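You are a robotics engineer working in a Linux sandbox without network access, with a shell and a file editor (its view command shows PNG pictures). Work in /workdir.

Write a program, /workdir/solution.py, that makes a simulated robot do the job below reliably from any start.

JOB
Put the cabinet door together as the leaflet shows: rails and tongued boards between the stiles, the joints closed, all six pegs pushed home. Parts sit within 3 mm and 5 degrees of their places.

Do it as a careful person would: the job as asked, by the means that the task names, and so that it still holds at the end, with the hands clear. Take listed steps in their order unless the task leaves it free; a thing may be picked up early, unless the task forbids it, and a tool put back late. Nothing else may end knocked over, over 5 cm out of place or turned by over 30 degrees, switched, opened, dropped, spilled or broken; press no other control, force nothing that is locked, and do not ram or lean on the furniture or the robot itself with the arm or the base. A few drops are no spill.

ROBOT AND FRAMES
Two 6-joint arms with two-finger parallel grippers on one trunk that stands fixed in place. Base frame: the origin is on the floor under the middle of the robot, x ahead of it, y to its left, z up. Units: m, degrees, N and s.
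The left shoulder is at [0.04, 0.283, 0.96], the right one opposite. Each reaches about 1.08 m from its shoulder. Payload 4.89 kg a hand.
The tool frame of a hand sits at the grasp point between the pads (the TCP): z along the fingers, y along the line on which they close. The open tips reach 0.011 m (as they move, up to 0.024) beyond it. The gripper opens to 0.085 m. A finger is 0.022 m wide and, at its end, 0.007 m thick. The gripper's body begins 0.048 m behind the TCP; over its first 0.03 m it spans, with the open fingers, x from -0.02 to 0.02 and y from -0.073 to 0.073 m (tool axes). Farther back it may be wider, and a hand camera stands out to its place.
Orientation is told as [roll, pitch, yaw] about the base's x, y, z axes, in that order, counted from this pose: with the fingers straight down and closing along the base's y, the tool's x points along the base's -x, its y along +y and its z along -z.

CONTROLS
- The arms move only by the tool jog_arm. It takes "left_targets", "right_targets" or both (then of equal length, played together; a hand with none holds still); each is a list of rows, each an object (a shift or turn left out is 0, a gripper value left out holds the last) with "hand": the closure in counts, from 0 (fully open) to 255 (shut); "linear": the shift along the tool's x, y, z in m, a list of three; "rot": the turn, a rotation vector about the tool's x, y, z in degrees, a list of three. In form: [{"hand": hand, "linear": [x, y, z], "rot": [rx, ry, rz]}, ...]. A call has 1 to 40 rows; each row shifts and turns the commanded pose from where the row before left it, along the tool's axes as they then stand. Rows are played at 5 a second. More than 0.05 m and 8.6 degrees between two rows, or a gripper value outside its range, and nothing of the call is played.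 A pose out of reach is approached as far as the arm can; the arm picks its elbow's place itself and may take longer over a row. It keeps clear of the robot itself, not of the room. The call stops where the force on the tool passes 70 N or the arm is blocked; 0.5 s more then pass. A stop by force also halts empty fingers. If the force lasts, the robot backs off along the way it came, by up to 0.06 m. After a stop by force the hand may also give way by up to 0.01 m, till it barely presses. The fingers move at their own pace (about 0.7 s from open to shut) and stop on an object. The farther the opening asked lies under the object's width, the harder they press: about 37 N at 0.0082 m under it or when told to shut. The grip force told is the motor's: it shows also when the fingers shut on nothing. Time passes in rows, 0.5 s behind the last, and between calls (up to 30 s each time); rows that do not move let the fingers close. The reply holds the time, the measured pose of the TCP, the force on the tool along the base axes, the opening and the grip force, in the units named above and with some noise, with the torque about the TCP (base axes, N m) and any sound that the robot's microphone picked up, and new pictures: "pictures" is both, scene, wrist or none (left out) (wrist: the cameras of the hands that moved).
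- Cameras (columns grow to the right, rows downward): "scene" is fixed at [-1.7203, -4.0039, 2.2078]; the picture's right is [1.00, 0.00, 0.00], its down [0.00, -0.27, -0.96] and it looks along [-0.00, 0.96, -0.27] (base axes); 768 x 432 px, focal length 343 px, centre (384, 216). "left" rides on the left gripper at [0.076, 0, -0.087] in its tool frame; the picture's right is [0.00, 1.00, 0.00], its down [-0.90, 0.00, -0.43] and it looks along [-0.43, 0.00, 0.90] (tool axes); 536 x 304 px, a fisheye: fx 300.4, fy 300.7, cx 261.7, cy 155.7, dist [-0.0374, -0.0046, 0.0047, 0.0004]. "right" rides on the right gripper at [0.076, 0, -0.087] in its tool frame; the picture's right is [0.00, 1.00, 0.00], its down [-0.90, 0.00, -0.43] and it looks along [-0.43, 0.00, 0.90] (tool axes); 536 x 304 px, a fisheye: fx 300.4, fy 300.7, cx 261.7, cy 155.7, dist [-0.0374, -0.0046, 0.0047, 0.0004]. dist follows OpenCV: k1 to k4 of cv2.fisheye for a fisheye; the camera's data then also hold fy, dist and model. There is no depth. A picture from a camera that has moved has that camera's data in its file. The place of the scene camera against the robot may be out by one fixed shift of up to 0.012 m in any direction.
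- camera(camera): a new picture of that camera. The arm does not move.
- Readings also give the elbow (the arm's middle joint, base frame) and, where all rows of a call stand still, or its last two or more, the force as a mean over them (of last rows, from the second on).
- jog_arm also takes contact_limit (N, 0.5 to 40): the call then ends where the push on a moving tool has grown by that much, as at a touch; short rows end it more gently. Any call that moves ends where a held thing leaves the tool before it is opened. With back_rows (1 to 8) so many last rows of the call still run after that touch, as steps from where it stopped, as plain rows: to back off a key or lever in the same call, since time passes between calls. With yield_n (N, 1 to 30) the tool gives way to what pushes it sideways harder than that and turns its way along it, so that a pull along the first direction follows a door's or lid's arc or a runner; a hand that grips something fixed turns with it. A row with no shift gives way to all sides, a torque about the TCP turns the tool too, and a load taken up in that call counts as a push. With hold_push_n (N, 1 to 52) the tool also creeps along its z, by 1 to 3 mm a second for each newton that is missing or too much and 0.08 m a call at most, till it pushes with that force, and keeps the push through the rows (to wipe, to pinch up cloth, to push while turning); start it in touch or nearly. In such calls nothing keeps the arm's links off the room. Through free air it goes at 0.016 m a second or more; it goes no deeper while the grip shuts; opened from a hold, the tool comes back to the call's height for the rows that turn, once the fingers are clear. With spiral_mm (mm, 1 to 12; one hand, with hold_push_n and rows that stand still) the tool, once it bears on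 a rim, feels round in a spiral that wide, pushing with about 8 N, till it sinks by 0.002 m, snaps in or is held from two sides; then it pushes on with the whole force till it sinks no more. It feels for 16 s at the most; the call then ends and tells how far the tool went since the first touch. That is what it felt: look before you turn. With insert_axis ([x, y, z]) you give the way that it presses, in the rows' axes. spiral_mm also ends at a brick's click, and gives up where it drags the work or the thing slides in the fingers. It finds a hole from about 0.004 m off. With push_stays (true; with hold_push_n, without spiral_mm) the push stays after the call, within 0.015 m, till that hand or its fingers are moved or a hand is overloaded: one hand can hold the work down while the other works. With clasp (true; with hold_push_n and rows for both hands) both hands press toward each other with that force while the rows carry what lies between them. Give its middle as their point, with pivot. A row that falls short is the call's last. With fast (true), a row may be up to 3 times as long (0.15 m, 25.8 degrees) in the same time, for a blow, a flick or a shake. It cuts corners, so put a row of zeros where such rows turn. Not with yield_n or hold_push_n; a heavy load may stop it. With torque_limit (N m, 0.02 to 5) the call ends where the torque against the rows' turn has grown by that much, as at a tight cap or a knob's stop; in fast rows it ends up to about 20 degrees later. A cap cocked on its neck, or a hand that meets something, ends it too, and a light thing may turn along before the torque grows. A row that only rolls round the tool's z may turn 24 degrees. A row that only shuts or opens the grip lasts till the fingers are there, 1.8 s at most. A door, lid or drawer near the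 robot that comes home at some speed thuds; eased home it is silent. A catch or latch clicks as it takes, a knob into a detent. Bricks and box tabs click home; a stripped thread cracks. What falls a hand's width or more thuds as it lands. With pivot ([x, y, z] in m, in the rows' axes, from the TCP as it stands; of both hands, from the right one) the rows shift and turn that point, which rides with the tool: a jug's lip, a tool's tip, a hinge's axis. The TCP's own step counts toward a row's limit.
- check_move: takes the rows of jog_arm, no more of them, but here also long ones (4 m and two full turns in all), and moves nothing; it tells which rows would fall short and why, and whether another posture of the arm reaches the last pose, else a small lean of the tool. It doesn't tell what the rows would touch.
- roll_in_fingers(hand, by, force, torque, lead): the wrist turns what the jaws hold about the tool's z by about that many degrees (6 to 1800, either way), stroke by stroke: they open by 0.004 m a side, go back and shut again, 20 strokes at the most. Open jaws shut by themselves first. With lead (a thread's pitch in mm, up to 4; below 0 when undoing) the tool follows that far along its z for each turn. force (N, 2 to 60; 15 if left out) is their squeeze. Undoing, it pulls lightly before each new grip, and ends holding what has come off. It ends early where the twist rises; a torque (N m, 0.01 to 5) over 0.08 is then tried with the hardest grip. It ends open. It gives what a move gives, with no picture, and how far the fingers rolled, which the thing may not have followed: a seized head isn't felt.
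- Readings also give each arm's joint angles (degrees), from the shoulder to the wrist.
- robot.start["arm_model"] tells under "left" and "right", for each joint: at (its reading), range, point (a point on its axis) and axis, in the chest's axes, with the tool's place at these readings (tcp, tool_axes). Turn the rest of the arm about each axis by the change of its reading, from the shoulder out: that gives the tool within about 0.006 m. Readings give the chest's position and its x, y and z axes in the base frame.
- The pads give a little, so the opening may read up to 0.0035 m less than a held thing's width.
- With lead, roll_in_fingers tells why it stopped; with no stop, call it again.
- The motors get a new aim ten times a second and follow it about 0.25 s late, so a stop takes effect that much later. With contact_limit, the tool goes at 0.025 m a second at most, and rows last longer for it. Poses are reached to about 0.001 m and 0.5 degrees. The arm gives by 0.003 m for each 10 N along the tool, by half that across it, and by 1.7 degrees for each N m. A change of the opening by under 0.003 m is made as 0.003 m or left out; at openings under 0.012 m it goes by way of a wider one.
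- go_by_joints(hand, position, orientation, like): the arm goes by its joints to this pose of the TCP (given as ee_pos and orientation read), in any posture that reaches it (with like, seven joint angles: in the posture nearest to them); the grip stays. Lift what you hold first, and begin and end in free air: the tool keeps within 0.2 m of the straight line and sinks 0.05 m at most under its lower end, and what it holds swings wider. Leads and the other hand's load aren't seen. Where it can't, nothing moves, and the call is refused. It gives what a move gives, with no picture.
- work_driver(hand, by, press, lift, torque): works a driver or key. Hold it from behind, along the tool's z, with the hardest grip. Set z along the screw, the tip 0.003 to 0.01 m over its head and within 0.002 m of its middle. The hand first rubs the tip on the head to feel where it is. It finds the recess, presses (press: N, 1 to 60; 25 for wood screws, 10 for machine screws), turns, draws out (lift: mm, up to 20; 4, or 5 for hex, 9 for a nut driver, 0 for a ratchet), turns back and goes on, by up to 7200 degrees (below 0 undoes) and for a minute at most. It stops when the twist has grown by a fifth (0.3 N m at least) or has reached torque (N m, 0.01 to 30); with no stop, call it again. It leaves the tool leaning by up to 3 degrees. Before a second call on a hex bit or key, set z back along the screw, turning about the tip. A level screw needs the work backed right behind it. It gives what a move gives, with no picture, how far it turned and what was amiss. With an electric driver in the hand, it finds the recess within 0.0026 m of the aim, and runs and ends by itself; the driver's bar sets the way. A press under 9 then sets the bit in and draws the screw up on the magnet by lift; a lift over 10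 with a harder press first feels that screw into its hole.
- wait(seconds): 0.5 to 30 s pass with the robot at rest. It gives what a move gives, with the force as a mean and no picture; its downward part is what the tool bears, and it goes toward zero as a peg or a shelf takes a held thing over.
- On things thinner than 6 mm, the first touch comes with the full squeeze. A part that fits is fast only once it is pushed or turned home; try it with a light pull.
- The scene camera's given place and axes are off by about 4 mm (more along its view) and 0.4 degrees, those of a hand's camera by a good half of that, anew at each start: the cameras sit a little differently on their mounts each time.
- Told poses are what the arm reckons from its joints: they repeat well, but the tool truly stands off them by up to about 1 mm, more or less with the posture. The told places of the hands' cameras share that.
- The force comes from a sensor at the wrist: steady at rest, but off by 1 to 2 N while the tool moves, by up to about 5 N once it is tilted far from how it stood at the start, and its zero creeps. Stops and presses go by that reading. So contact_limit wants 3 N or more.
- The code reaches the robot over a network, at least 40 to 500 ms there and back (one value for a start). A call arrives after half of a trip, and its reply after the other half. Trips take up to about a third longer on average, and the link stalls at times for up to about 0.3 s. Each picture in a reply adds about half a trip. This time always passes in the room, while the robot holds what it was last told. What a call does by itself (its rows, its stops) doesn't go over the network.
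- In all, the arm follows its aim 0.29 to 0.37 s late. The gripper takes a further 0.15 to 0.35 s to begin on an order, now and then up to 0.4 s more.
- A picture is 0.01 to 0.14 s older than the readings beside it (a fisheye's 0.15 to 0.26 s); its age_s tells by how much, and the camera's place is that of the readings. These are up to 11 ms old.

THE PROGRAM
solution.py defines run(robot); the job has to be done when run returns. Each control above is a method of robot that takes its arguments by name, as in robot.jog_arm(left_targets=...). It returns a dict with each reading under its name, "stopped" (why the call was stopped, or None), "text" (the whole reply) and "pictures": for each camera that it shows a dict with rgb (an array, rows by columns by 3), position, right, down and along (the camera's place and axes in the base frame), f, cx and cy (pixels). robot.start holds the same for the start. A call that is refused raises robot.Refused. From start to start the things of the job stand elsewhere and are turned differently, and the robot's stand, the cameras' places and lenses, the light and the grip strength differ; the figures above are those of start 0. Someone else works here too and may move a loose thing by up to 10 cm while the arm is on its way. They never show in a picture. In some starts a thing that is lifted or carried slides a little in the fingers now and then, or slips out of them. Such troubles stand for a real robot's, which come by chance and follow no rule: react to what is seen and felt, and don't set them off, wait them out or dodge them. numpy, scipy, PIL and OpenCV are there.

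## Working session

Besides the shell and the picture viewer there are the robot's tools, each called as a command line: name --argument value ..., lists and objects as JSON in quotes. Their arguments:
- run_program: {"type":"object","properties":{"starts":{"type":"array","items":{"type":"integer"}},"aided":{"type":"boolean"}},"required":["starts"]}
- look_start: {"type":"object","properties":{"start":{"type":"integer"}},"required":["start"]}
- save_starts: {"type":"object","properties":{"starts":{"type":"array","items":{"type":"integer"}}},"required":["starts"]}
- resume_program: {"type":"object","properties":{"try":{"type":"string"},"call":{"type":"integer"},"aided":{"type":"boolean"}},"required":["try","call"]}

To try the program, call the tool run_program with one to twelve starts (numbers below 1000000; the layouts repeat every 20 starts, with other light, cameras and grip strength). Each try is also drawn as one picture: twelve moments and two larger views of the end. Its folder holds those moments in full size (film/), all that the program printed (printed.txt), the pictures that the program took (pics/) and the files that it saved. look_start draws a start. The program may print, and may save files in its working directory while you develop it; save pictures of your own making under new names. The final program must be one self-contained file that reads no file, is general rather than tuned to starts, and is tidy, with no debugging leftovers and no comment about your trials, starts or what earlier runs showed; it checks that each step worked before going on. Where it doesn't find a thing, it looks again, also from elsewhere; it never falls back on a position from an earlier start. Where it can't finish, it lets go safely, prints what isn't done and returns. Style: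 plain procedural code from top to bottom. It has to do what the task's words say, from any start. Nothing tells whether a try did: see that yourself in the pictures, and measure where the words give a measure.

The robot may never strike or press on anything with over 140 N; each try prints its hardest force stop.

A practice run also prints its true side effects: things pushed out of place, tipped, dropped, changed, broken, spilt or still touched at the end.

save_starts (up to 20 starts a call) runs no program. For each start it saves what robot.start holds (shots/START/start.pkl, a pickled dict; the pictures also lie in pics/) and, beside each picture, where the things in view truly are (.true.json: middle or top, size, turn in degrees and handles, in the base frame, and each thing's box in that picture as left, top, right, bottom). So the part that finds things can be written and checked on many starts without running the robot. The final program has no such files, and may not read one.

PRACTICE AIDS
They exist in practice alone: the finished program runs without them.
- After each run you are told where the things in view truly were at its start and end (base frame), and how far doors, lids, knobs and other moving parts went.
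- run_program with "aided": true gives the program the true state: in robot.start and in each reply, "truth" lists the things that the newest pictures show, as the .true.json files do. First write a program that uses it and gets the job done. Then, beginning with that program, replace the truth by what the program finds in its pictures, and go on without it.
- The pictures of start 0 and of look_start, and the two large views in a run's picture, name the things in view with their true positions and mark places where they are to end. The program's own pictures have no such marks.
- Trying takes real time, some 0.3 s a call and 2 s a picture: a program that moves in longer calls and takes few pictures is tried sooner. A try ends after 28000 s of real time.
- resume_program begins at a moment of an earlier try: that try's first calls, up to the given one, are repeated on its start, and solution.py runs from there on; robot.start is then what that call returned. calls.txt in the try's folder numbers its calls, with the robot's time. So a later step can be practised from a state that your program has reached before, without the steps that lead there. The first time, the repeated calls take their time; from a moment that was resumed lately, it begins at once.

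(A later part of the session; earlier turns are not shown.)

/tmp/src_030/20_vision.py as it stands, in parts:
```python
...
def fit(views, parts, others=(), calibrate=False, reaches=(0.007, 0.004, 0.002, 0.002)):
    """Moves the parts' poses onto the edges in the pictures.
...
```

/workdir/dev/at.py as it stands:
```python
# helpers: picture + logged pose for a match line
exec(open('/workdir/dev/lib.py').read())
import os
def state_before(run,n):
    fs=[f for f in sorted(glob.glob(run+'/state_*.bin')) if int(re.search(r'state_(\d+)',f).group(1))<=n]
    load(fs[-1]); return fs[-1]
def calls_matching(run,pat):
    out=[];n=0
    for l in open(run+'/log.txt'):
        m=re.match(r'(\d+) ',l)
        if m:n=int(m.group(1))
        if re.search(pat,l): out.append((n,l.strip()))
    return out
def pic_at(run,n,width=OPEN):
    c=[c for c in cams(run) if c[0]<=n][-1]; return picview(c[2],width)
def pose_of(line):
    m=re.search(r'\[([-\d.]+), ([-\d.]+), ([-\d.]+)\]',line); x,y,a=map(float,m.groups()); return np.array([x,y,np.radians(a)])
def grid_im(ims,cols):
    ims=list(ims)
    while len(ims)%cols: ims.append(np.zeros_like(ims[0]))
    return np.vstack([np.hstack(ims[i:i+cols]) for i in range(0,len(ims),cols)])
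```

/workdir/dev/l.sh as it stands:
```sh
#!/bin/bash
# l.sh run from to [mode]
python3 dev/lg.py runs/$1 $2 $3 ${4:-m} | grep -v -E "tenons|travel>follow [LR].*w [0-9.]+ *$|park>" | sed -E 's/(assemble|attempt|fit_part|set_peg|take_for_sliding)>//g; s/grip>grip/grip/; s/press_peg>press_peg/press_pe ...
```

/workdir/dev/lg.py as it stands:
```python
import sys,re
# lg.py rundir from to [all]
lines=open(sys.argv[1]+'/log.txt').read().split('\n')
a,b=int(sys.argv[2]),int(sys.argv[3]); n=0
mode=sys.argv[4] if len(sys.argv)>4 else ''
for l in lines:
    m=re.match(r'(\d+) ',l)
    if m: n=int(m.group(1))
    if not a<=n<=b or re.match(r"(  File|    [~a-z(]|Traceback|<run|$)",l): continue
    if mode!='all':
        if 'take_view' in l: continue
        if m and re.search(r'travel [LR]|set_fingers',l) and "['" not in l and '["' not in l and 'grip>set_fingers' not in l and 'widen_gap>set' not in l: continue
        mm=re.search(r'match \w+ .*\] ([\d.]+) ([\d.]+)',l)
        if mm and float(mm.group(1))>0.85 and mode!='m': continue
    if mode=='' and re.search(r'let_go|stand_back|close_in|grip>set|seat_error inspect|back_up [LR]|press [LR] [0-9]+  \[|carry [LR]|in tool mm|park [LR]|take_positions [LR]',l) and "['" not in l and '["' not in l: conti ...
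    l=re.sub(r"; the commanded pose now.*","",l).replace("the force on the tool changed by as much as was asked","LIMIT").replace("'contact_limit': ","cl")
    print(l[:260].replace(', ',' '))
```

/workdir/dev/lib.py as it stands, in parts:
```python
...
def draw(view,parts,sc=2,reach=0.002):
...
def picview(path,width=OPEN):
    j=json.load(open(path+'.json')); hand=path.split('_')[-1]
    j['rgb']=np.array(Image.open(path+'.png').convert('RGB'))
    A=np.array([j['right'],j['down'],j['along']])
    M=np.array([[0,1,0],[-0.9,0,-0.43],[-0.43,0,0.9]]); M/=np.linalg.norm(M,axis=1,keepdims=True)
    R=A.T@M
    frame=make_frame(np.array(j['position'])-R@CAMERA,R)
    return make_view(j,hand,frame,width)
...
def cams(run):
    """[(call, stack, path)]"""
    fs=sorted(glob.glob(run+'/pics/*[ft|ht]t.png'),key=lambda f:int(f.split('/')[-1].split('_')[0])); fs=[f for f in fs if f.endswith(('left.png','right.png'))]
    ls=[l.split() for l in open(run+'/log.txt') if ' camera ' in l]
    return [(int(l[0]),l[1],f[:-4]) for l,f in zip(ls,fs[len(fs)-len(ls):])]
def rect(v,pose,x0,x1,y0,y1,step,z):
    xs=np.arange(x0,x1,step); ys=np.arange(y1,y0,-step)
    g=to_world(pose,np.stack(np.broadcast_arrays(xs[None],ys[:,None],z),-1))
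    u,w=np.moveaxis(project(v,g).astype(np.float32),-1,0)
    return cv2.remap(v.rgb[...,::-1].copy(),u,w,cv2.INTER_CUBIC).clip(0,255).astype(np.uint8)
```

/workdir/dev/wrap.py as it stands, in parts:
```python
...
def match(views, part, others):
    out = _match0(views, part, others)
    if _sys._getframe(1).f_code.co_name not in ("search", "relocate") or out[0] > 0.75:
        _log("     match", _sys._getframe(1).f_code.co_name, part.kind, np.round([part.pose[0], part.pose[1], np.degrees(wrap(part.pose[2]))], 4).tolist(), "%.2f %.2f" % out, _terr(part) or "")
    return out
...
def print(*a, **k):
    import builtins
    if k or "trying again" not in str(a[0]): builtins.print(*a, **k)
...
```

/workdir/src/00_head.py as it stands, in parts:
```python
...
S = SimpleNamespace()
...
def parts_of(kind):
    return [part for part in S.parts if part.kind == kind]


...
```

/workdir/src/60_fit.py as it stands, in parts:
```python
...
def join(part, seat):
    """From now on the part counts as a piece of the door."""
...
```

```bash
cd /workdir && echo 114; W=150 bash dev/l.sh 033_start114 455 520 | grep -v -E "close_in|take_positions" | head -50; echo 113; grep -E "seat_error|tenons" runs/033_start113/log.txt | tail -42 | sed 's/seat_error fit_part knobbed stile//' | tr -s ' ' | paste - - | cut -c1-120
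```

```text
114
 match update knobbed stile [0.8517 -0.0631 89.678] 1.00 0.63 
 match update plain stile [0.648 -0.0597 -90.7859] 0.96 0.46 
 match relocate plain stile [0.6475 -0.0591 -90.5714] 0.97 0.79 
 match relocate knobbed stile [0.8514 -0.0623 89.7432] 0.99 0.52 
 knobbed stile 0 side 1.2 out 39.9 turn 0.31
 match update knobbed stile [0.8512 -0.0622 89.7289] 0.99 0.47 
 match update plain stile [0.6473 -0.0605 -90.5128] 0.75 0.40 
467 grip>set_fingers R 1 [0.8516 -0.0986 0.7651] [0.1 0.0 89.7] F [0.0 0.2 0.9] w 0.0441 g31 
 match grip knobbed stile [0.851 -0.062 89.7075] 1.00 0.17 
 grip knobbed stile right in tool mm [ 0.6 -0.8 0. ] deg [-0.1 -0. 0.01]
469 feed>slide R 9 {cl25} [0.8293 -0.0992 0.7651] [-0.6 0.0 89.0] F [16.6 0.8 0.6] w 0.0441 g30 ('oF' [-12.4 1.4 1.5] 0.7609) 
471 feed>let_go R 4 [0.8242 -0.0979 0.8398] [0.2 0.0 89.5] F [0.3 -0.2 0.5] w 0.0505 
480 press R 5 [0.8652 -0.0625 0.7691] [0.1 -8.6 -0.8] F [12.6 1.1 4.1] w 0.0168 ('oF' [-6.4 1.6 2.3] 0.7618) 
481 press R 5 [0.8498 -0.0636 0.7701] [0.1 -9.4 -0.8] F [32.5 -0.3 7.1] w 0.0165 ('oF' [-32.0 0.5 0.8] 0.7592) 
482 press R 4 [0.8412 -0.0646 0.7696] [0.2 -10.1 -1.0] F [52.1 -1.1 8.3] w 0.0165 ('oF' [-52.7 2.7 3.0] 0.7576) 
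483 press R 12 [0.8629 -0.0617 0.7674] [0.0 -8.1 -0.6] F [-0.1 0.7 0.8] w 0.0165 ['stopped in row 8 (left hand): the held thing left the tool; the com
484 press>resume R 6 [0.8683 -0.062 0.8431] [0.0 -8.1 -0.6] F [0.8 0.4 1.0] w 0.0165 
 match relocate plain stile [0.648 -0.0623 -90.5592] 0.79 0.26 
 match relocate knobbed stile [0.8129 -0.0615 89.3314] 1.00 0.30 
 match update peg block [0.698 0.2877 98.1625] 1.00 0.38 
 knobbed stile 0 side -2.5 out 1.0 turn -0.11
496 press L 5 [0.8398 0.0674 0.7672] [0.0 -1.1 -0.3] F [23.4 -0.5 -2.1] w 0.0168 ('oF' [-20.0 1.3 1.8] 0.7595) 
497 press L 5 [0.8287 0.0688 0.7676] [-0.2 -2.2 0.4] F [4.5 -0.2 -1.5] w 0.0168 ('oF' [-6.3 0.2 3.3] 0.7592) ['stopped in row 5 (right hand): the held
498 press>resume L 5 [0.8214 0.0682 0.766] [-0.2 -1.2 -0.2] F [27.2 0.8 3.1] w 0.0168 ('oF' [-22.8 -0.6 2.2] 0.7558) 
499 press L 4 [0.8114 0.0697 0.767] [-0.2 -2.0 0.1] F [50.1 -0.3 1.5] w 0.0168 ('oF' [-49.6 -1.0 4.7] 0.7557) 
500 press L 11 [0.8323 0.0665 0.7668] [0.2 0.2 -0.8] F [1.4 0.0 -0.5] w 0.0168 ['stopped in row 7 (right hand): the held thing left the tool; the comm
501 press>resume L 6 [0.8379 0.0658 0.8418] [0.2 0.2 -0.8] F [1.3 0.1 -0.6] w 0.0168 
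502 views_of>travel>way_to>stand_back R 13 [0.6008 0.0681 0.8371] [0.0 -26.9 -0.6] F [-0.1 0.4 1.9] w 0.0699 
 relocate weak plain stile 0.00 
 !! TROUBLE inspect>relocate_door the door is not where it was
 match update peg block [0.6976 0.2876 98.1759] 1.00 0.60 
 match update peg block [0.6973 0.2874 98.2364] 1.00 0.66 
 match update peg block [0.6975 0.2879 98.1405] 1.00 0.61 
 match search plain stile [0.804 -0.0702 85.1773] 0.96 0.37 
113
 tenons 0.3/-0.1 0.1/0.1 -0.2/-0.2 door [7.4 5.6 1.2]	 0 side 471.5 out -29.6 turn 88.90
 tenons 0.2/0.2 0.0/0.3 -0.1/0.3 door [7.6 5.3 1.2]	 0 side -0.6 out 40.6 turn -0.14
 tenons 0.0/-0.0 0.3/0.0 -0.6/0.0 door [10.4 2.6 1.9]	 0 side -0.1 out 5.8 turn -0.68
 tenons 0.1/0.0 0.2/-0.0 -0.4/-0.0 door [12.9 0.5 2.2]	 0 side 0.0 out 6.1 turn -0.61
 tenons 0.1/-0.0 0.1/0.0 -0.7/0.0 door [14.8 0.4 2.9]	 0 side -0.0 out 5.5 turn -0.56
 tenons 0.1/0.0 0.2/0.0 -0.4/0.0 door [16.1 -1.3 2.9]	 0 side -0.1 out 5.5 turn -0.56
 tenons 0.1/0.0 0.4/-0.0 -0.6/-0.0 door [16.9 -1.6 3. ]	 0 side -0.1 out 5.1 turn -0.45
 tenons 0.1/0.0 -0.1/0.0 -0.5/0.0 door [18.2 -2.4 3. ]	 0 side -0.1 out 5.1 turn -0.43
 tenons 0.1/0.0 -0.2/0.0 -0.6/0.0 door [19.2 -3.8 2.7]	 0 side -0.1 out 5.0 turn -0.44
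 tenons 0.1/0.0 0.2/-0.0 -0.6/0.0 door [19.5 -3.5 2.5]	 0 side -0.1 out 5.0 turn -0.37
 tenons 0.1/0.0 0.0/0.0 -0.6/-0.0 door [21.7 -4.4 2.5]	 0 side -0.0 out 5.0 turn -0.39
 tenons 0.1/0.0 0.0/0.0 -0.7/0.0 door [22.1 -5.2 2.2]	 0 side -0.1 out 4.7 turn -0.33
 tenons 0.0/0.0 -0.0/-0.0 -0.8/-0.0 door [21.5 -4.3 1.6]	 0 side -0.2 out 4.5 turn -0.31
 tenons 0.1/0.0 -0.2/0.0 -1.0/-0.0 door [22.9 -4.4 1.5]	 0 side -0.3 out 4.3 turn -0.21
 tenons 0.1/0.0 -0.0/-0.0 -0.7/-0.0 door [23. -6. 0.9]	 0 side -0.2 out 4.7 turn -0.29
 tenons 0.0/0.0 0.0/-0.0 -0.9/-0.0 door [23.7 -6.5 0.8]	 0 side -0.2 out 4.4 turn -0.12
 tenons -1.7/-0.0 -2.3/0.0 -2.7/-0.0 door [24.3 -4.6 -0.4]	 0 side -2.1 out 1.9 turn 0.82
 tenons -0.2/0.0 0.5/-0.0 -0.2/-0.0 door [21.7 -2.3 0.9]	 0 side 0.0 out -0.3 turn -0.12
 tenons -1.3/-0.0 -0.3/-0.3 0.0/0.0 door [21.8 -2.4 0.9]	 tenons -0.6/0.6 0.2/-0.0 0.0/0.0 door [21.6 -2.2 0.9]
 tenons 0.0/-0.0 -0.0/-0.5 0.1/0.0 door [21.2 -2.3 0.8]	 tenons -0.3/1.1 0.1/-0.5 2.3/1.7 door [21. -2.2 0.7]
 tenons -0.8/-1.4 0.1/3.3 -0.2/-1.2 door [21.8 -2. 0.9]	 tenons 0.0/-0.0 0.0/0.0 0.2/-1.7 door [21.3 -2.1 0.9]
```

```bash
cd /workdir && grep -E "seat_error|tenons|TROUBLE|saved" runs/033_start117/log.txt | tail -48 | sed -E 's/seat_error fit_part//; s/(attempt|fit_part|assemble)>//g' | tr -s ' ' | cut -c1-130
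```

```text
 tenons 0.8/-0.5 0.0/-0.0 -0.1/0.0 door [-0.3 4.8 -0.6]
 board 0.1 side -1.2 out -0.3 turn 0.02
== saved fit_part_board 263
 board 0.048 side 234.9 out 164.9 turn -0.43
 tenons 0.7/-0.4 0.1/0.1 -0.3/-0.1 door [-0.5 4.8 -0.6]
 board 0.048 side 0.3 out 144.6 turn -0.07
 tenons 0.3/-0.3 -5.7/0.8 0.2/-0.2 door [ 2.1 3.4 -0.8]
 board 0.048 side -1.5 out 145.2 turn 0.14
 tenons 0.3/-0.4 -4.3/0.4 0.2/0.2 door [-0.9 4.9 -1.3]
 board 0.048 side -0.0 out -0.4 turn -0.41
== saved square_rails_ 354
 tenons 0.3/-0.2 -4.3/0.7 -0.1/0.1 door [-0.9 4.6 -1.4]
 tenons 0.5/-0.0 -0.3/-0.0 -0.2/-0.0 door [-3.6 4.9 -1.3]
== saved fit_part_board 372
 board -0.1 side 466.0 out 7.6 turn -22.56
 tenons 0.5/0.1 -0.7/-0.2 -1.0/-0.2 door [-3.2 5.3 -1.2]
 board -0.1 side 3.5 out 144.7 turn 0.14
 tenons -0.4/0.4 0.3/-0.0 -0.3/-0.3 door [4.3 8.5 3.3]
 board -0.1 side 0.9 out -0.0 turn -0.79
== saved fit_part_board 422
 board -0.048 side 445.1 out 160.1 turn -3.46
 tenons -0.8/0.3 0.1/0.1 0.2/0.0 door [3.8 8.1 3.2]
 board -0.048 side 0.6 out 144.4 turn -0.15
 tenons -1.2/0.2 2.6/0.1 1.0/0.1 door [-1.8 3.4 0.4]
 board -0.048 side -0.7 out 146.3 turn 3.11
 !! TROUBLE feed>take_for_sliding>grip>grip the board is not in the fingers as it should be
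 tenons -1.1/0.1 2.8/0.1 1.0/-0.1 door [-1.8 3.4 0.4]
 board -0.048 side -0.4 out 146.3 turn 2.98
 !! TROUBLE inspect>relocate_door the door is not where it was
 tenons -1.3/-0.1 0.5/0.1 -0.1/0.1 door [-19.7 -12. -13.7]
 board -0.048 side -0.0 out -0.6 turn -0.18
== saved square_rails_ 538
 tenons -1.6/-0.0 0.3/0.0 -0.1/0.2 door [-19.2 -12. -13.7]
 !! TROUBLE square_rails>press>close_in the fingers landed on something
 tenons -2.0/-0.0 0.4/0.1 -0.1/0.1 door [-19.7 -11.5 -13.9]
 !! TROUBLE square_rails>press>close_in the fingers landed on something
 tenons -2.3/-0.0 0.3/0.1 -0.1/0.2 door [-20. -11.2 -14.1]
 !! TROUBLE square_rails>press>close_in the fingers landed on something
 tenons -2.7/-0.0 0.3/0.2 0.1/0.3 door [-20.8 -5.6 -16.3]
 !! TROUBLE square_rails>press>take_positions>close_in the fingers landed on something
 tenons -2.3/-0.0 0.3/0.1 -0.2/0.1 door [-20.6 -5.8 -16.3]
 !! TROUBLE square_rails>press>take_positions>close_in the fingers landed on something
 tenons -2.6/-0.0 0.3/0.2 -0.1/0.1 door [-20.6 -5.9 -16.3]
 !! TROUBLE square_rails>press>take_positions>close_in the fingers landed on something
 tenons -2.4/-0.0 0.4/0.1 -0.0/0.2 door [-20.4 -5.8 -16.3]
 !! TROUBLE square_rails>press>take_positions>close_in the fingers landed on something
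 tenons -2.4/-0.0 0.4/0.0 -0.2/0.1 door [-20.7 -6. -16.3]
 !! TROUBLE square_rails>press>take_positions>close_in the fingers landed on something
```

```bash
cd /workdir && W=150 bash dev/l.sh 033_start117 450 545 | grep -v -E "take_positions>close_in|match update (peg|knob)" | sed "s/'stopped in row/'st/" | head -70
```

```text
450 feed>thread_board>slide R 6 [0.9315 -0.0015 0.7666] [0.1 -32.5 4.1] F [8.3 0.0 0.1] w 0.0513 g22 ('oF' [-8.7 -1.5 0.0] 0.7618) 
451 feed>thread_board>slide R 6 {cl10} [0.9505 0.0021 0.7664] [0.1 -32.1 3.7] F [-1.6 0.1 0.0] w 0.0513 g22 
452 feed>thread_board>slide R 6 [0.9323 -0.0005 0.767] [0.2 -32.7 3.1] F [12.4 1.2 -0.9] w 0.0513 g22 ('oF' [-10.9 -1.6 1.5] 0.7623) 
453 feed>thread_board>slide R 6 {cl10} [0.9504 -0.0002 0.7664] [0.0 -32.1 3.7] F [-1.5 -0.2 -0.2] w 0.0513 g22 
454 feed>thread_board>slide R 6 [0.9309 -0.0022 0.7667] [0.0 -32.5 4.2] F [8.6 -0.4 -0.2] w 0.0513 g22 ('oF' [-8.2 -0.8 -0.3] 0.7621) 
455 feed>thread_board>slide R 6 {cl10} [0.9504 0.0023 0.7663] [0.1 -32.1 3.7] F [-1.7 -0.4 0.2] w 0.0513 g22 
456 feed>thread_board>slide R 6 [0.9318 0.0004 0.7675] [0.2 -32.6 3.0] F [12.0 0.6 -0.2] w 0.0513 g22 ('oF' [-11.1 -2.0 1.5] 0.7623) 
457 feed>thread_board>slide R 6 {cl10} [0.94 -0.0001 0.7665] [0.1 -32.1 3.6] F [-1.8 0.0 0.1] w 0.0513 g22 ['st 4 (left hand): the held th
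458 feed>thread_board>slide R 3 [0.9315 -0.0024 0.7665] [0.1 -32.5 4.0] F [7.4 0.1 -0.2] w 0.0513 g22 ('oF' [-6.7 -0.6 0.5] 0.7622) 
459 feed>slide R 9 {cl15} [0.9625 -0.0017 0.7663] [0.1 -32.1 3.6] F [-1.5 0.1 -0.2] w 0.0513 g22 
461 feed>let_go R 4 [0.9624 -0.001 0.8419] [0.0 -32.0 3.7] F [-1.1 0.0 -0.5] w 0.0583 
466 feed>widen_gap>close_in R 16 {cl7} [0.7615 -0.0084 0.7701] [-0.1 0.0 3.1] F [-0.3 0.8 0.3] w 0.0143 
467 feed>widen_gap>set_fingers R 1 [0.7616 -0.0082 0.7699] [-0.1 -0.1 3.0] F [0.0 1.6 0.0] w 0.0313 
468 feed>widen_gap>set_fingers R 1 [0.7616 -0.0083 0.7699] [-0.1 -0.1 3.0] F [-0.2 0.7 0.2] w 0.02 
469 feed>widen_gap R 6 [0.8315 -0.0044 0.7707] [-0.1 0.0 3.0] F [-0.9 -0.1 0.4] w 0.02 
470 feed>widen_gap>set_fingers R 1 [0.8316 -0.0043 0.7704] [-0.1 -0.1 3.0] F [-0.1 1.3 -0.4] w 0.0332 
471 feed>widen_gap>set_fingers R 1 [0.8317 -0.0043 0.7705] [-0.1 -0.1 3.0] F [-0.6 0.6 -0.2] w 0.0205 
472 feed>widen_gap R 7 [0.8314 -0.0041 0.8445] [-0.1 -0.1 3.0] F [-0.7 0.8 -0.5] w 0.0205 
 relocate weak plain stile 0.69 
 match relocate board [0.9316 -0.0038 3.428] 1.00 1.00 
 board -0.048 side -0.7 out 146.3 turn 3.11
479 feed>take_positions L 3 [0.6619 0.0243 0.7622] [0.1 -41.0 0.3] F [-0.7 -0.4 0.4] w 0.0705 
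 match update board [0.9314 -0.0033 3.4242] 1.00 0.61 
483 grip>close_in R 15 {cl7} [0.9666 -0.0017 0.7665] [0.1 -24.0 3.7] F [-1.5 0.3 0.1] w 0.0664 
484 grip>set_fingers R 1 [0.9666 -0.0017 0.7665] [0.1 -24.0 3.6] F [-1.4 0.3 -0.1] w 0.0513 g22 
 match grip board [0.9314 -0.0035 3.2509] 0.00 0.52 
487 grip>let_go R 4 [0.9662 -0.0016 0.8414] [0.1 -24.0 3.6] F [-1.5 0.3 -0.2] w 0.0664 
 !! TROUBLE feed>grip the board is not in the fingers as it should be
488 free_hands>stand_back L 8 [0.6532 0.024 0.8372] [0.1 -41.0 0.3] F [-0.1 -0.4 0.2] w 0.0705 
 match update plain stile [0.7037 -0.055 -89.7036] 0.53 0.52 
 match update plain stile [0.7034 -0.0538 -89.7684] 0.68 0.60 
 match search board [0.9314 -0.0044 3.2257] 1.00 1.00 
 relocate weak plain stile 0.70 
 match relocate board [0.9316 -0.0044 3.2536] 1.00 1.00 
 board -0.048 side -0.4 out 146.3 turn 2.98
500 feed>take_positions L 2 [0.6613 0.0241 0.7617] [-0.1 -40.8 0.4] F [0.0 -0.8 0.9] w 0.0705 
 match update board [0.9316 -0.0037 3.2] 1.00 0.61 
504 grip>close_in R 15 {cl7} [0.9665 -0.0011 0.7662] [-0.1 -23.9 3.0] F [-1.2 0.0 0.3] w 0.0664 
505 grip>set_fingers R 1 [0.9666 -0.001 0.7662] [0.0 -23.9 3.0] F [-1.2 0.2 0.0] w 0.0513 g22 
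 match grip board [0.9341 -0.0029 3.5949] 1.00 0.51 
 grip board right in tool mm [ 1.1 -0.1 -0.5] deg [0.24 0.1 0.54]
507 feed>thread_board>slide R 4 {cl10} [0.9508 -0.0045 0.7663] [0.0 -24.0 -0.3] F [-0.9 0.0 0.0] w 0.0513 g22 
508 feed>thread_board>slide R 6 [0.9283 -0.0042 0.7662] [0.0 -24.0 -0.2] F [-1.1 0.2 -0.2] w 0.0513 g22 
509 feed>thread_board>slide R 10 {cl15} [0.888 -0.0037 0.7662] [0.0 -24.0 -0.3] F [-0.8 0.1 0.3] w 0.0513 g22 
511 feed>let_go R 4 [0.8879 -0.0039 0.8406] [0.0 -24.0 -0.3] F [-1.0 0.0 -0.6] w 0.0583 
512 press>take_positions>stand_back L 8 [0.6536 0.0244 0.8369] [-0.1 -40.8 0.4] F [-0.2 -0.6 0.2] w 0.0705 
517 press>take_positions L 3 [0.662 0.0363 0.7614] [-0.1 -40.8 0.4] F [-1.2 -0.9 0.4] w 0.0705 
519 press>close_in R 15 {cl7} [0.9387 -0.0034 0.7681] [-0.1 -24.0 0.3] F [-1.4 0.3 -0.2] w 0.0197 
520 press R 5 [0.9166 -0.0041 0.7668] [0.0 -24.0 0.3] F [-0.6 0.4 0.2] w 0.0197 
521 press R 5 [0.8957 -0.004 0.7672] [-0.1 -24.0 0.3] F [-1.1 0.5 -0.1] w 0.0197 
522 press R 5 [0.8733 -0.004 0.7662] [-0.1 -24.0 0.3] F [-0.5 0.0 0.5] w 0.0197 
523 press R 5 [0.8559 -0.005 0.7689] [0.0 -24.8 0.2] F [14.5 -0.3 1.7] w 0.0197 ('oF' [-12.0 -0.2 1.4] 0.7607) 
524 press R 4 [0.8441 -0.0063 0.77] [0.0 -25.8 -0.9] F [1.2 -0.8 0.1] w 0.0192 ['st 4 (left hand): the held thing left the tool; the comma
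525 press>resume R 4 [0.8396 -0.0066 0.7686] [0.3 -24.7 -0.3] F [15.3 -0.2 1.4] w 0.0192 ('oF' [-15.9 -2.6 1.1] 0.7591) 
526 press R 4 [0.8287 -0.0095 0.7697] [0.1 -25.3 -0.5] F [24.5 -5.8 3.6] w 0.0184 ('oF' [-24.7 7.3 0.3] 0.7563) 
527 press R 9 [0.8443 -0.0055 0.7681] [0.1 -23.8 0.3] F [-1.2 -0.1 -0.1] w 0.0197 ['st 6 (left hand): the held thing left the tool; the co
528 press>resume R 5 [0.8449 -0.0053 0.8446] [0.2 -24.0 0.3] F [-1.1 0.0 -0.5] w 0.0197 
 relocate weak plain stile 0.05 
 !! TROUBLE inspect>relocate_door the door is not where it was
 match search plain stile [0.6882 -0.0364 -103.7354] 0.85 0.84 
 match relocate plain stile [0.6882 -0.0359 -103.8016] 0.97 0.66 
 match relocate board [0.7787 -0.0087 -13.981] 1.00 0.00 
 board -0.048 side -0.0 out -0.6 turn -0.18
== saved square_rails_ 538
 match relocate plain stile [0.6881 -0.0364 -103.833] 0.99 0.69 
```

```bash
cd /workdir && cat > /tmp/v.py <<'EOF'
exec(open('/workdir/dev/at.py').read())
run='runs/033_start114'; state_before(run,480)
cs=[c for c in cams(run) if 485<=c[0]<=520]; print([(c[0],c[1][-30:]) for c in cs])
ims=[]
for c,pose,kp in ((cs[0],(0.648,-0.0623,-90.56),(0.8129,-0.0615,89.33)),(cs[1],(0.640,-0.057,-95),(0.805,-0.070,85))):
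    v=picview(c[2]); S.door.pose=np.array([*pose[:2],np.radians(pose[2])]); k=parts_of('knobbed stile')[0]; k.pose=np.array([*kp[:2],np.radians(kp[2])])
    fit([v],[S.door],[k]); print(S.door.pose,match([v],S.door,[k,S.door])); ims.append(draw(v,[S.door,k]))
cv2.imwrite('/tmp/a.png',np.vstack(ims))
EOF
python3 /tmp/v.py
```

```text
[(488, 'art>inspect>views_of>take_view'), (505, 'art>inspect>views_of>take_view'), (507, 'mpt>attempt>views_of>take_view'), (509, 't>find_lost>views_of>take_view'), (511, 't>find_lost>views_of>take_view'), (513, 't>find_lost>views_of>take_view'), (515, 't>find_lost>views_of>take_view'), (517, 't>find_lost>views_of>take_view'), (519, 't>find_lost>views_of>take_view')]
[ 0.648  -0.0623 -1.5807] (np.float64(0.7884615384615384), 0.2565130260521042)
[ 0.641  -0.0568 -1.6537] (np.float64(0.95), 0.23647294589178355)
```

View /tmp/a.png

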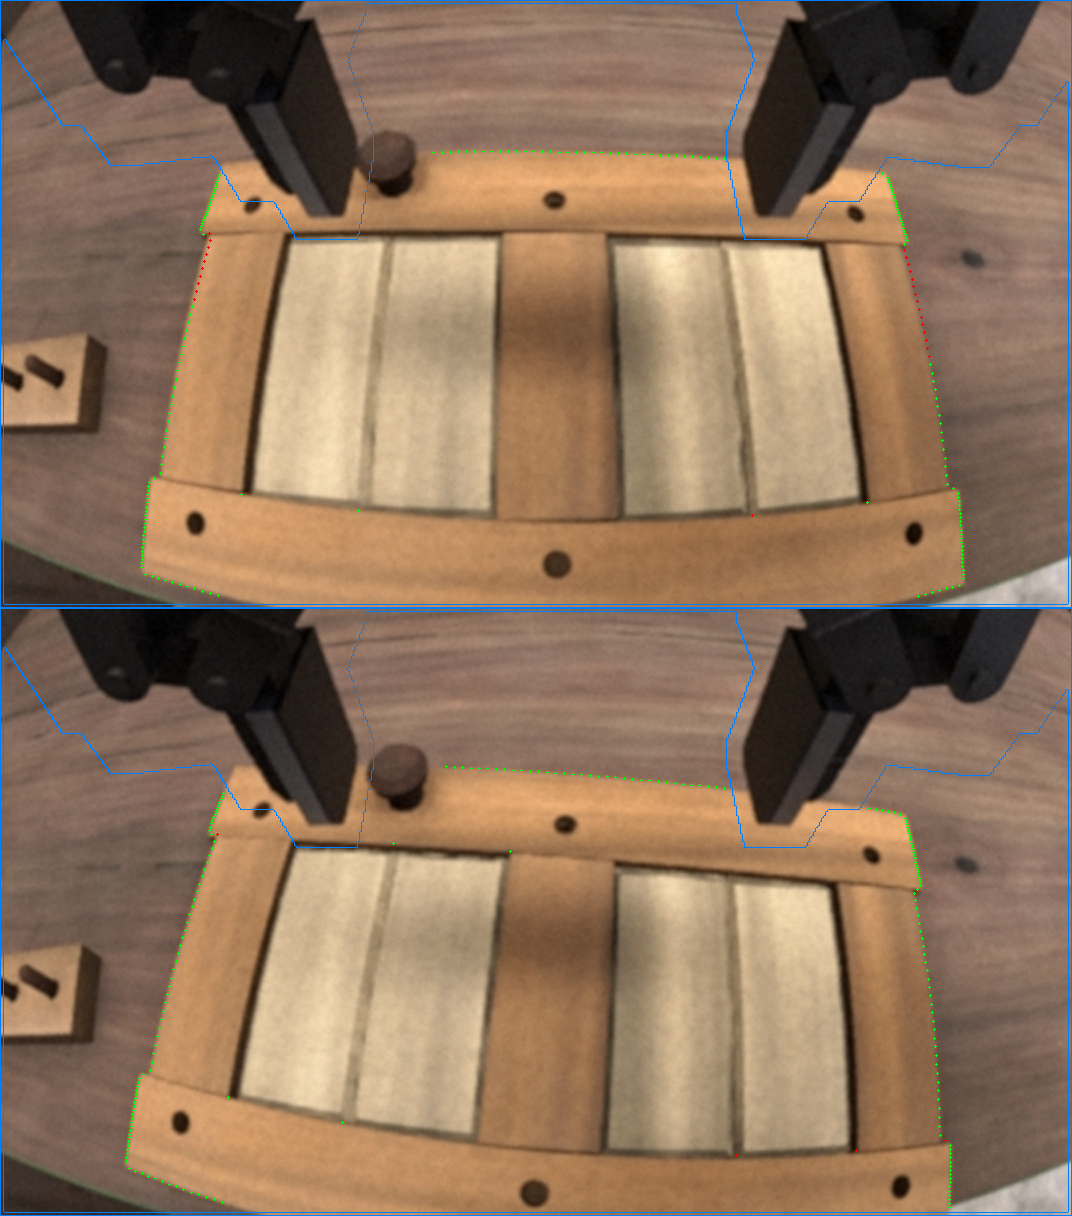

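```bash
cd /workdir && W=135 bash dev/l.sh 033_start113 410 700 | grep -E "^[0-9]+ press [LR] [0-9] .*oF|knobbed stile 0" | awk '/knobbed/{print last; print; next}{last=$0}' | cut -c1-135; grep -E "fit_part>press" runs/033_start113/log.txt | sed -n '1,400p' | grep -E "^(9[0-9]|13[5-9]|140|18[3-8]) " | grep oF | sed -E 's/(attempt|fit_part|assemble)>//g' | cut -c1-120
```

```text
425 press R 3 [0.8499 -0.0629 0.7719] [0.1 -10.4 1.2] F [53.1 2.6 7.1] w 0.0163 ('oF' [-48.0 0.5 2.3] 0.7614) 
 knobbed stile 0 side -0.1 out 5.8 turn -0.68
442 press L 1 [0.8252 0.0721 0.7661] [-0.3 -1.7 3.1] F [50.9 3.4 3.5] w 0.0163 ('oF' [-48.6 -3.2 -0.4] 0.7576) 
 knobbed stile 0 side 0.0 out 6.1 turn -0.61
458 press L 2 [0.8257 0.0713 0.7663] [0.1 -2.0 3.3] F [52.0 3.1 5.6] w 0.0163 ('oF' [-46.2 -1.9 -1.3] 0.7604) 
 knobbed stile 0 side -0.0 out 5.5 turn -0.56
474 press L 3 [0.8232 0.0721 0.7674] [-0.4 -2.4 4.1] F [57.2 4.0 5.9] w 0.016 ('oF' [-49.3 -4.4 2.3] 0.7604) 
 knobbed stile 0 side -0.1 out 5.5 turn -0.56
490 press L 3 [0.8216 0.0704 0.7672] [-0.3 -2.2 4.1] F [56.4 3.4 5.6] w 0.016 ('oF' [-51.8 -5.0 -0.8] 0.758) 
 knobbed stile 0 side -0.1 out 5.1 turn -0.45
507 press L 1 [0.8191 0.0708 0.767] [-0.2 -2.5 4.4] F [65.4 5.0 3.7] w 0.016 ('oF' [-59.2 -5.4 2.8] 0.7595) 
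 knobbed stile 0 side -0.1 out 5.1 turn -0.43
523 press L 3 [0.817 0.0677 0.7663] [-0.1 -2.2 4.1] F [58.1 3.5 4.0] w 0.016 ('oF' [-57.8 -5.2 -0.7] 0.7553) 
 knobbed stile 0 side -0.1 out 5.0 turn -0.44
539 press L 3 [0.8183 0.0672 0.7671] [-0.4 -2.5 4.1] F [61.5 3.5 5.8] w 0.016 ('oF' [-56.4 -2.0 0.8] 0.7595) 
 knobbed stile 0 side -0.1 out 5.0 turn -0.37
555 press L 3 [0.818 0.0667 0.7666] [-0.2 -2.2 4.1] F [61.3 5.2 5.2] w 0.016 ('oF' [-56.9 -4.6 -0.2] 0.7598) 
 knobbed stile 0 side -0.0 out 5.0 turn -0.39
571 press L 3 [0.817 0.0634 0.7669] [-0.2 -2.2 3.8] F [57.8 5.0 7.3] w 0.0163 ('oF' [-54.7 -3.8 -1.2] 0.7581) 
 knobbed stile 0 side -0.1 out 4.7 turn -0.33
587 press L 3 [0.8188 0.0617 0.7675] [-0.2 -2.5 3.7] F [60.8 3.5 8.5] w 0.0167 ('oF' [-59.1 -4.1 4.4] 0.761) 
 knobbed stile 0 side -0.2 out 4.5 turn -0.31
603 press L 3 [0.8204 0.0614 0.7678] [-0.2 -2.5 2.9] F [60.7 3.4 6.4] w 0.0163 ('oF' [-58.4 -4.4 3.5] 0.7607) 
 knobbed stile 0 side -0.3 out 4.3 turn -0.21
619 press L 3 [0.8192 0.0593 0.7665] [-0.2 -2.2 2.8] F [59.8 1.8 5.0] w 0.016 ('oF' [-54.6 -3.9 0.7] 0.7597) 
 knobbed stile 0 side -0.2 out 4.7 turn -0.29
635 press L 3 [0.8187 0.0581 0.7665] [-0.1 -2.6 2.4] F [67.5 3.1 2.7] w 0.016 ('oF' [-61.5 -3.8 2.7] 0.761) 
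 knobbed stile 0 side -0.2 out 4.4 turn -0.12
652 press L 1 [0.8177 0.0549 0.7671] [-0.5 -2.6 2.2] F [65.9 1.4 5.4] w 0.016 ('oF' [-59.8 -3.4 1.8] 0.7599) 
 knobbed stile 0 side -2.1 out 1.9 turn 0.82
668 press R 3 [0.8205 -0.2165 0.7676] [-0.1 -2.5 -0.8] F [58.9 -4.5 5.5] w 0.0167 ('oF' [-58.5 2.9 0.1] 0.7587) 
 knobbed stile 0 side 0.0 out -0.3 turn -0.12
94 t=250 press L 5  [0.85, 0.0934, 0.7665] [-0.1, -0.5, 0.5] F [8.5, 0.8, -0.2] w 0.0136  ('oF', [-6.5, -1.1, 0.4], 0.76
95 t=253 press L 5  [0.8373, 0.0952, 0.7688] [-0.1, -2.0, 0.9] F [38.2, 1.3, -1.2] w 0.0136  ('oF', [-36.9, -1.9, -0.1],
96 t=257 press L 3  [0.8226, 0.0946, 0.7663] [0.0, -1.0, 1.2] F [21.6, 2.0, 3.2] w 0.0129  ('oF', [-22.8, -0.7, -0.1], 0
97 t=260 press L 5  [0.8097, 0.0978, 0.7698] [0.3, -2.6, 1.7] F [49.1, 6.8, -1.0] w 0.0119  ('oF', [-50.0, -6.8, -0.3], 
137 t=356 press R 5  [0.8551, -0.0609, 0.7665] [-0.1, -0.1, 1.8] F [7.2, 0.3, 0.2] w 0.0133  ('oF', [-5.3, 0.6, -0.1], 0
138 t=358 press R 5  [0.836, -0.0615, 0.7669] [0.0, -0.5, 1.7] F [14.6, 1.1, 0.2] w 0.0133  ('oF', [-14.3, -0.6, -0.7], 
139 t=362 press R 5  [0.8216, -0.0634, 0.7696] [-0.1, -2.0, 1.5] F [41.3, 1.7, -1.2] w 0.0133  ('oF', [-43.7, 0.5, 5.6],
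140 t=364 press R 2  [0.8181, -0.0643, 0.7677] [0.0, -2.6, 1.4] F [50.9, 1.7, -1.5] w 0.0133  ('oF', [-49.6, -1.2, 2.1],
186 t=479 press R 5  [0.841, -0.2075, 0.7672] [-0.1, -0.5, 2.2] F [10.5, 1.3, -0.2] w 0.0133  ('oF', [-8.7, 0.6, 0.6], 0
187 t=482 press R 5  [0.8274, -0.2098, 0.7704] [-0.2, -2.1, 1.9] F [37.8, -0.3, -0.1] w 0.0133  ('oF', [-39.1, -0.2, 1.9
188 t=484 press R 3  [0.822, -0.2104, 0.7693] [-0.2, -2.8, 1.7] F [50.0, 0.2, 0.7] w 0.0133  ('oF', [-48.6, -0.7, -0.2],
```

View /workdir/runs/033_start117/film.png

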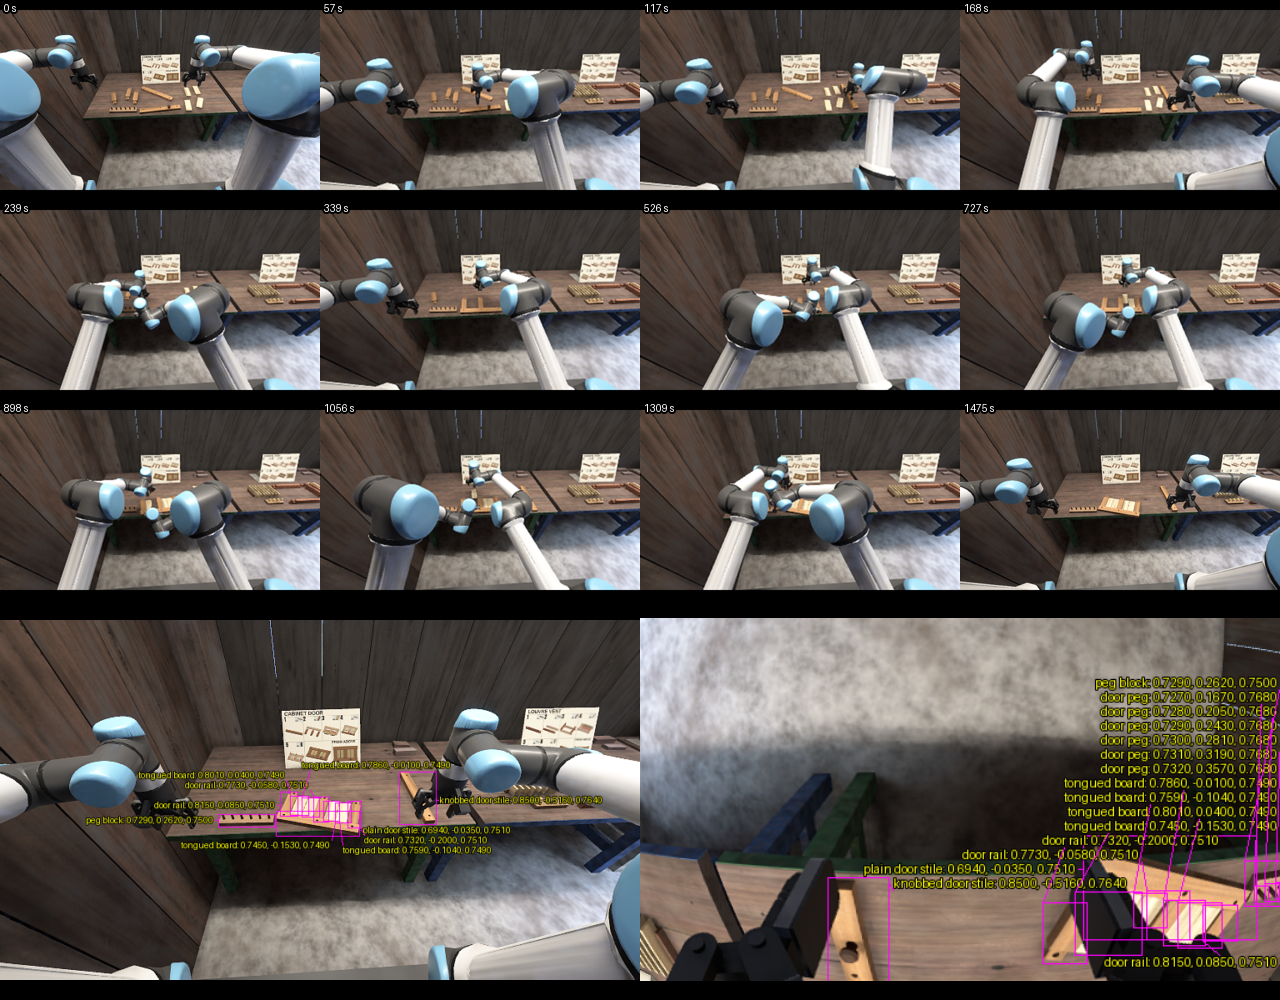

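```bash
cd /workdir && cat > /tmp/pr.py <<'EOF'
import re,sys,glob,numpy as np
for run in sys.argv[1:]:
    print('==',run); cur=[];kind=''
    for l in open(run+'/log.txt'):
        if 'saved' in l: kind=l.split()[2]
        m=re.match(r'(\d+) t=\d+ \S*>press ([LR]) \d+ +\[(.*?)\] \[.*?\] F \[(.*?)\]',l)
        if m:
            p=np.array(eval(m.group(3)));F=np.array(eval(m.group(4))); cur.append((int(m.group(1)),p,np.hypot(*F[:2]),F))
        elif cur and 'seat_error' in l or cur and 'tenons' in l:
            top=max(range(len(cur)),key=lambda i:cur[i][2]); u=cur[top][3]*[1,1,0]/cur[top][2]
            z=[(c[1]@u+0.00042*c[2]-cur[top][1]@u-0.00042*cur[top][2])*1000 for c in cur[:top+1]]
            if 'square' not in kind: print(kind[9:14],' '.join('%.0f@%.0fN'%(a,c[2]) for a,c in zip(z,cur) if c[2]>3),end=' | ')
            cur=[]
    print()
EOF
python3 /tmp/pr.py runs/033_start{113,112,114,116,119,104} | cut -c1-900; for r in runs/033_*; do echo $r $(grep "seat_error fit_part knobbed" $r/log.txt | awk '{printf "%s/%s/%s ", $7,$9,$11}' | cut -d' ' -f3-9); done
```

```text
== runs/033_start113
rail 22@9N 22@38N 1@22N -0@50N | rail 19@7N 3@15N -1@41N 0@51N | rail 2@11N 0@38N 0@50N | board 1@14N 0@35N | board 5@19N -0@30N -0@39N | board -2@13N 0@41N | board 2@14N -1@32N -0@37N | knobb 2@11N -2@36N 0@53N | knobb 2@13N 3@44N 0@46N -0@51N | knobb 1@17N -1@44N -0@52N | knobb -3@12N -3@44N -0@57N | knobb -2@15N -2@44N 0@57N | knobb -4@17N -2@48N -4@53N 0@66N | knobb -1@15N 1@47N 0@58N | knobb -4@14N -2@47N -0@62N | knobb -2@16N -2@46N 0@62N | knobb -1@14N 0@46N 0@58N | knobb -2@19N -2@49N -0@61N | knobb -2@19N -1@49N 0@61N | knobb -2@16N -1@48N 0@60N | knobb -2@19N -6@44N 0@68N | knobb -3@17N -1@49N -4@56N -0@66N | knobb 2@18N -0@44N -0@59N | 
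== runs/033_start112
rail 5@15N -0@36N -0@52N | rail 20@8N 17@34N 1@29N 0@49N | rail 21@6N 5@15N 2@39N 0@49N | board 2@17N -3@29N -0@41N | board 1@14N -1@32N -0@37N | board 3@15N -1@32N -0@39N | board 2@14N -0@35N | knobb 20@11N 3@17N 0@44N -0@51N | 
== runs/033_start114
rail 21@7N 5@14N 1@38N 0@49N | rail 3@16N 1@41N -0@52N | rail 5@13N 1@37N -0@51N | board 1@12N -0@35N | board 1@13N -0@36N | board 1@14N 0@36N | board 5@15N 0@31N 0@36N | knobb 7@13N 0@33N 0@52N | 
== runs/033_start116
rail 20@8N 21@39N 1@23N 0@48N | rail 18@10N -0@17N -0@45N 0@53N | rail 16@8N -1@14N -1@43N -0@53N | board -0@10N -0@35N | board -0@15N 0@38N | board -0@15N 0@37N | board -0@19N -2@35N 0@42N | knobb 16@8N -1@16N 0@48N | 
== runs/033_start119
rail -1@9N 1@42N 0@50N | rail 16@8N -3@14N -1@46N 0@52N | rail 2@13N -0@40N -0@51N | board 1@16N -0@35N | board -2@13N -0@38N | board -2@13N 0@38N | board -0@16N -0@37N | knobb 20@13N 2@18N -1@45N -0@54N | 
== runs/033_start104
rail 7@16N 2@40N -3@44N 0@56N | rail 3@20N -1@44N -0@53N | rail 3@16N -2@39N 0@54N | board -1@14N -0@39N | board -1@16N 0@38N | board 2@16N -1@33N -0@38N | board 1@18N -0@35N | knobb 12@4N -2@18N -1@48N 0@53N | 
runs/033_start100 -0.0/-0.7/-0.16
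runs/033_start102 0.1/0.1/0.05
runs/033_start104 0.3/-0.5/-0.25
runs/033_start107 0.1/-0.5/-0.06
runs/033_start112 0.2/-0.2/-0.17
runs/033_start113 -0.1/5.8/-0.68 0.0/6.1/-0.61 -0.0/5.5/-0.56 -0.1/5.5/-0.56 -0.1/5.1/-0.45 -0.1/5.1/-0.43 -0.1/5.0/-0.44
runs/033_start114 -2.5/1.0/-0.11
runs/033_start115 -0.0/-0.3/-0.05
runs/033_start116 -0.1/-0.2/-0.05
runs/033_start117
runs/033_start118 0.4/-0.1/-0.05
runs/033_start119 0.4/0.0/-0.07
```

```bash
cd /workdir && cat > /tmp/v.py <<'EOF'
exec(open('/workdir/dev/at.py').read())
run='runs/033_start113'; state_before(run,420)
L=calls_matching(run,r'match relocate plain'); ims=[]
for lo in (400,428,590,655):
    n,l=next(x for x in L if x[0]>lo); v=pic_at(run,n); print(n,l)
    ims.append(rect(v,pose_of(l),-0.19,0.19,0.10 if lo>400 else 0.0,0.20,0.0003,0.0155))
cv2.imwrite('/tmp/a.png',np.vstack(ims))
EOF
python3 /tmp/v.py
```

```text
448 match relocate plain stile [0.6493, -0.0709, -87.4579] 0.84 0.25
448 match relocate plain stile [0.6493, -0.0709, -87.4579] 0.84 0.25
593 match relocate plain stile [0.6446, -0.0795, -88.1029] 0.88 0.26
658 match relocate plain stile [0.6443, -0.0823, -90.1316] 0.88 0.26
```

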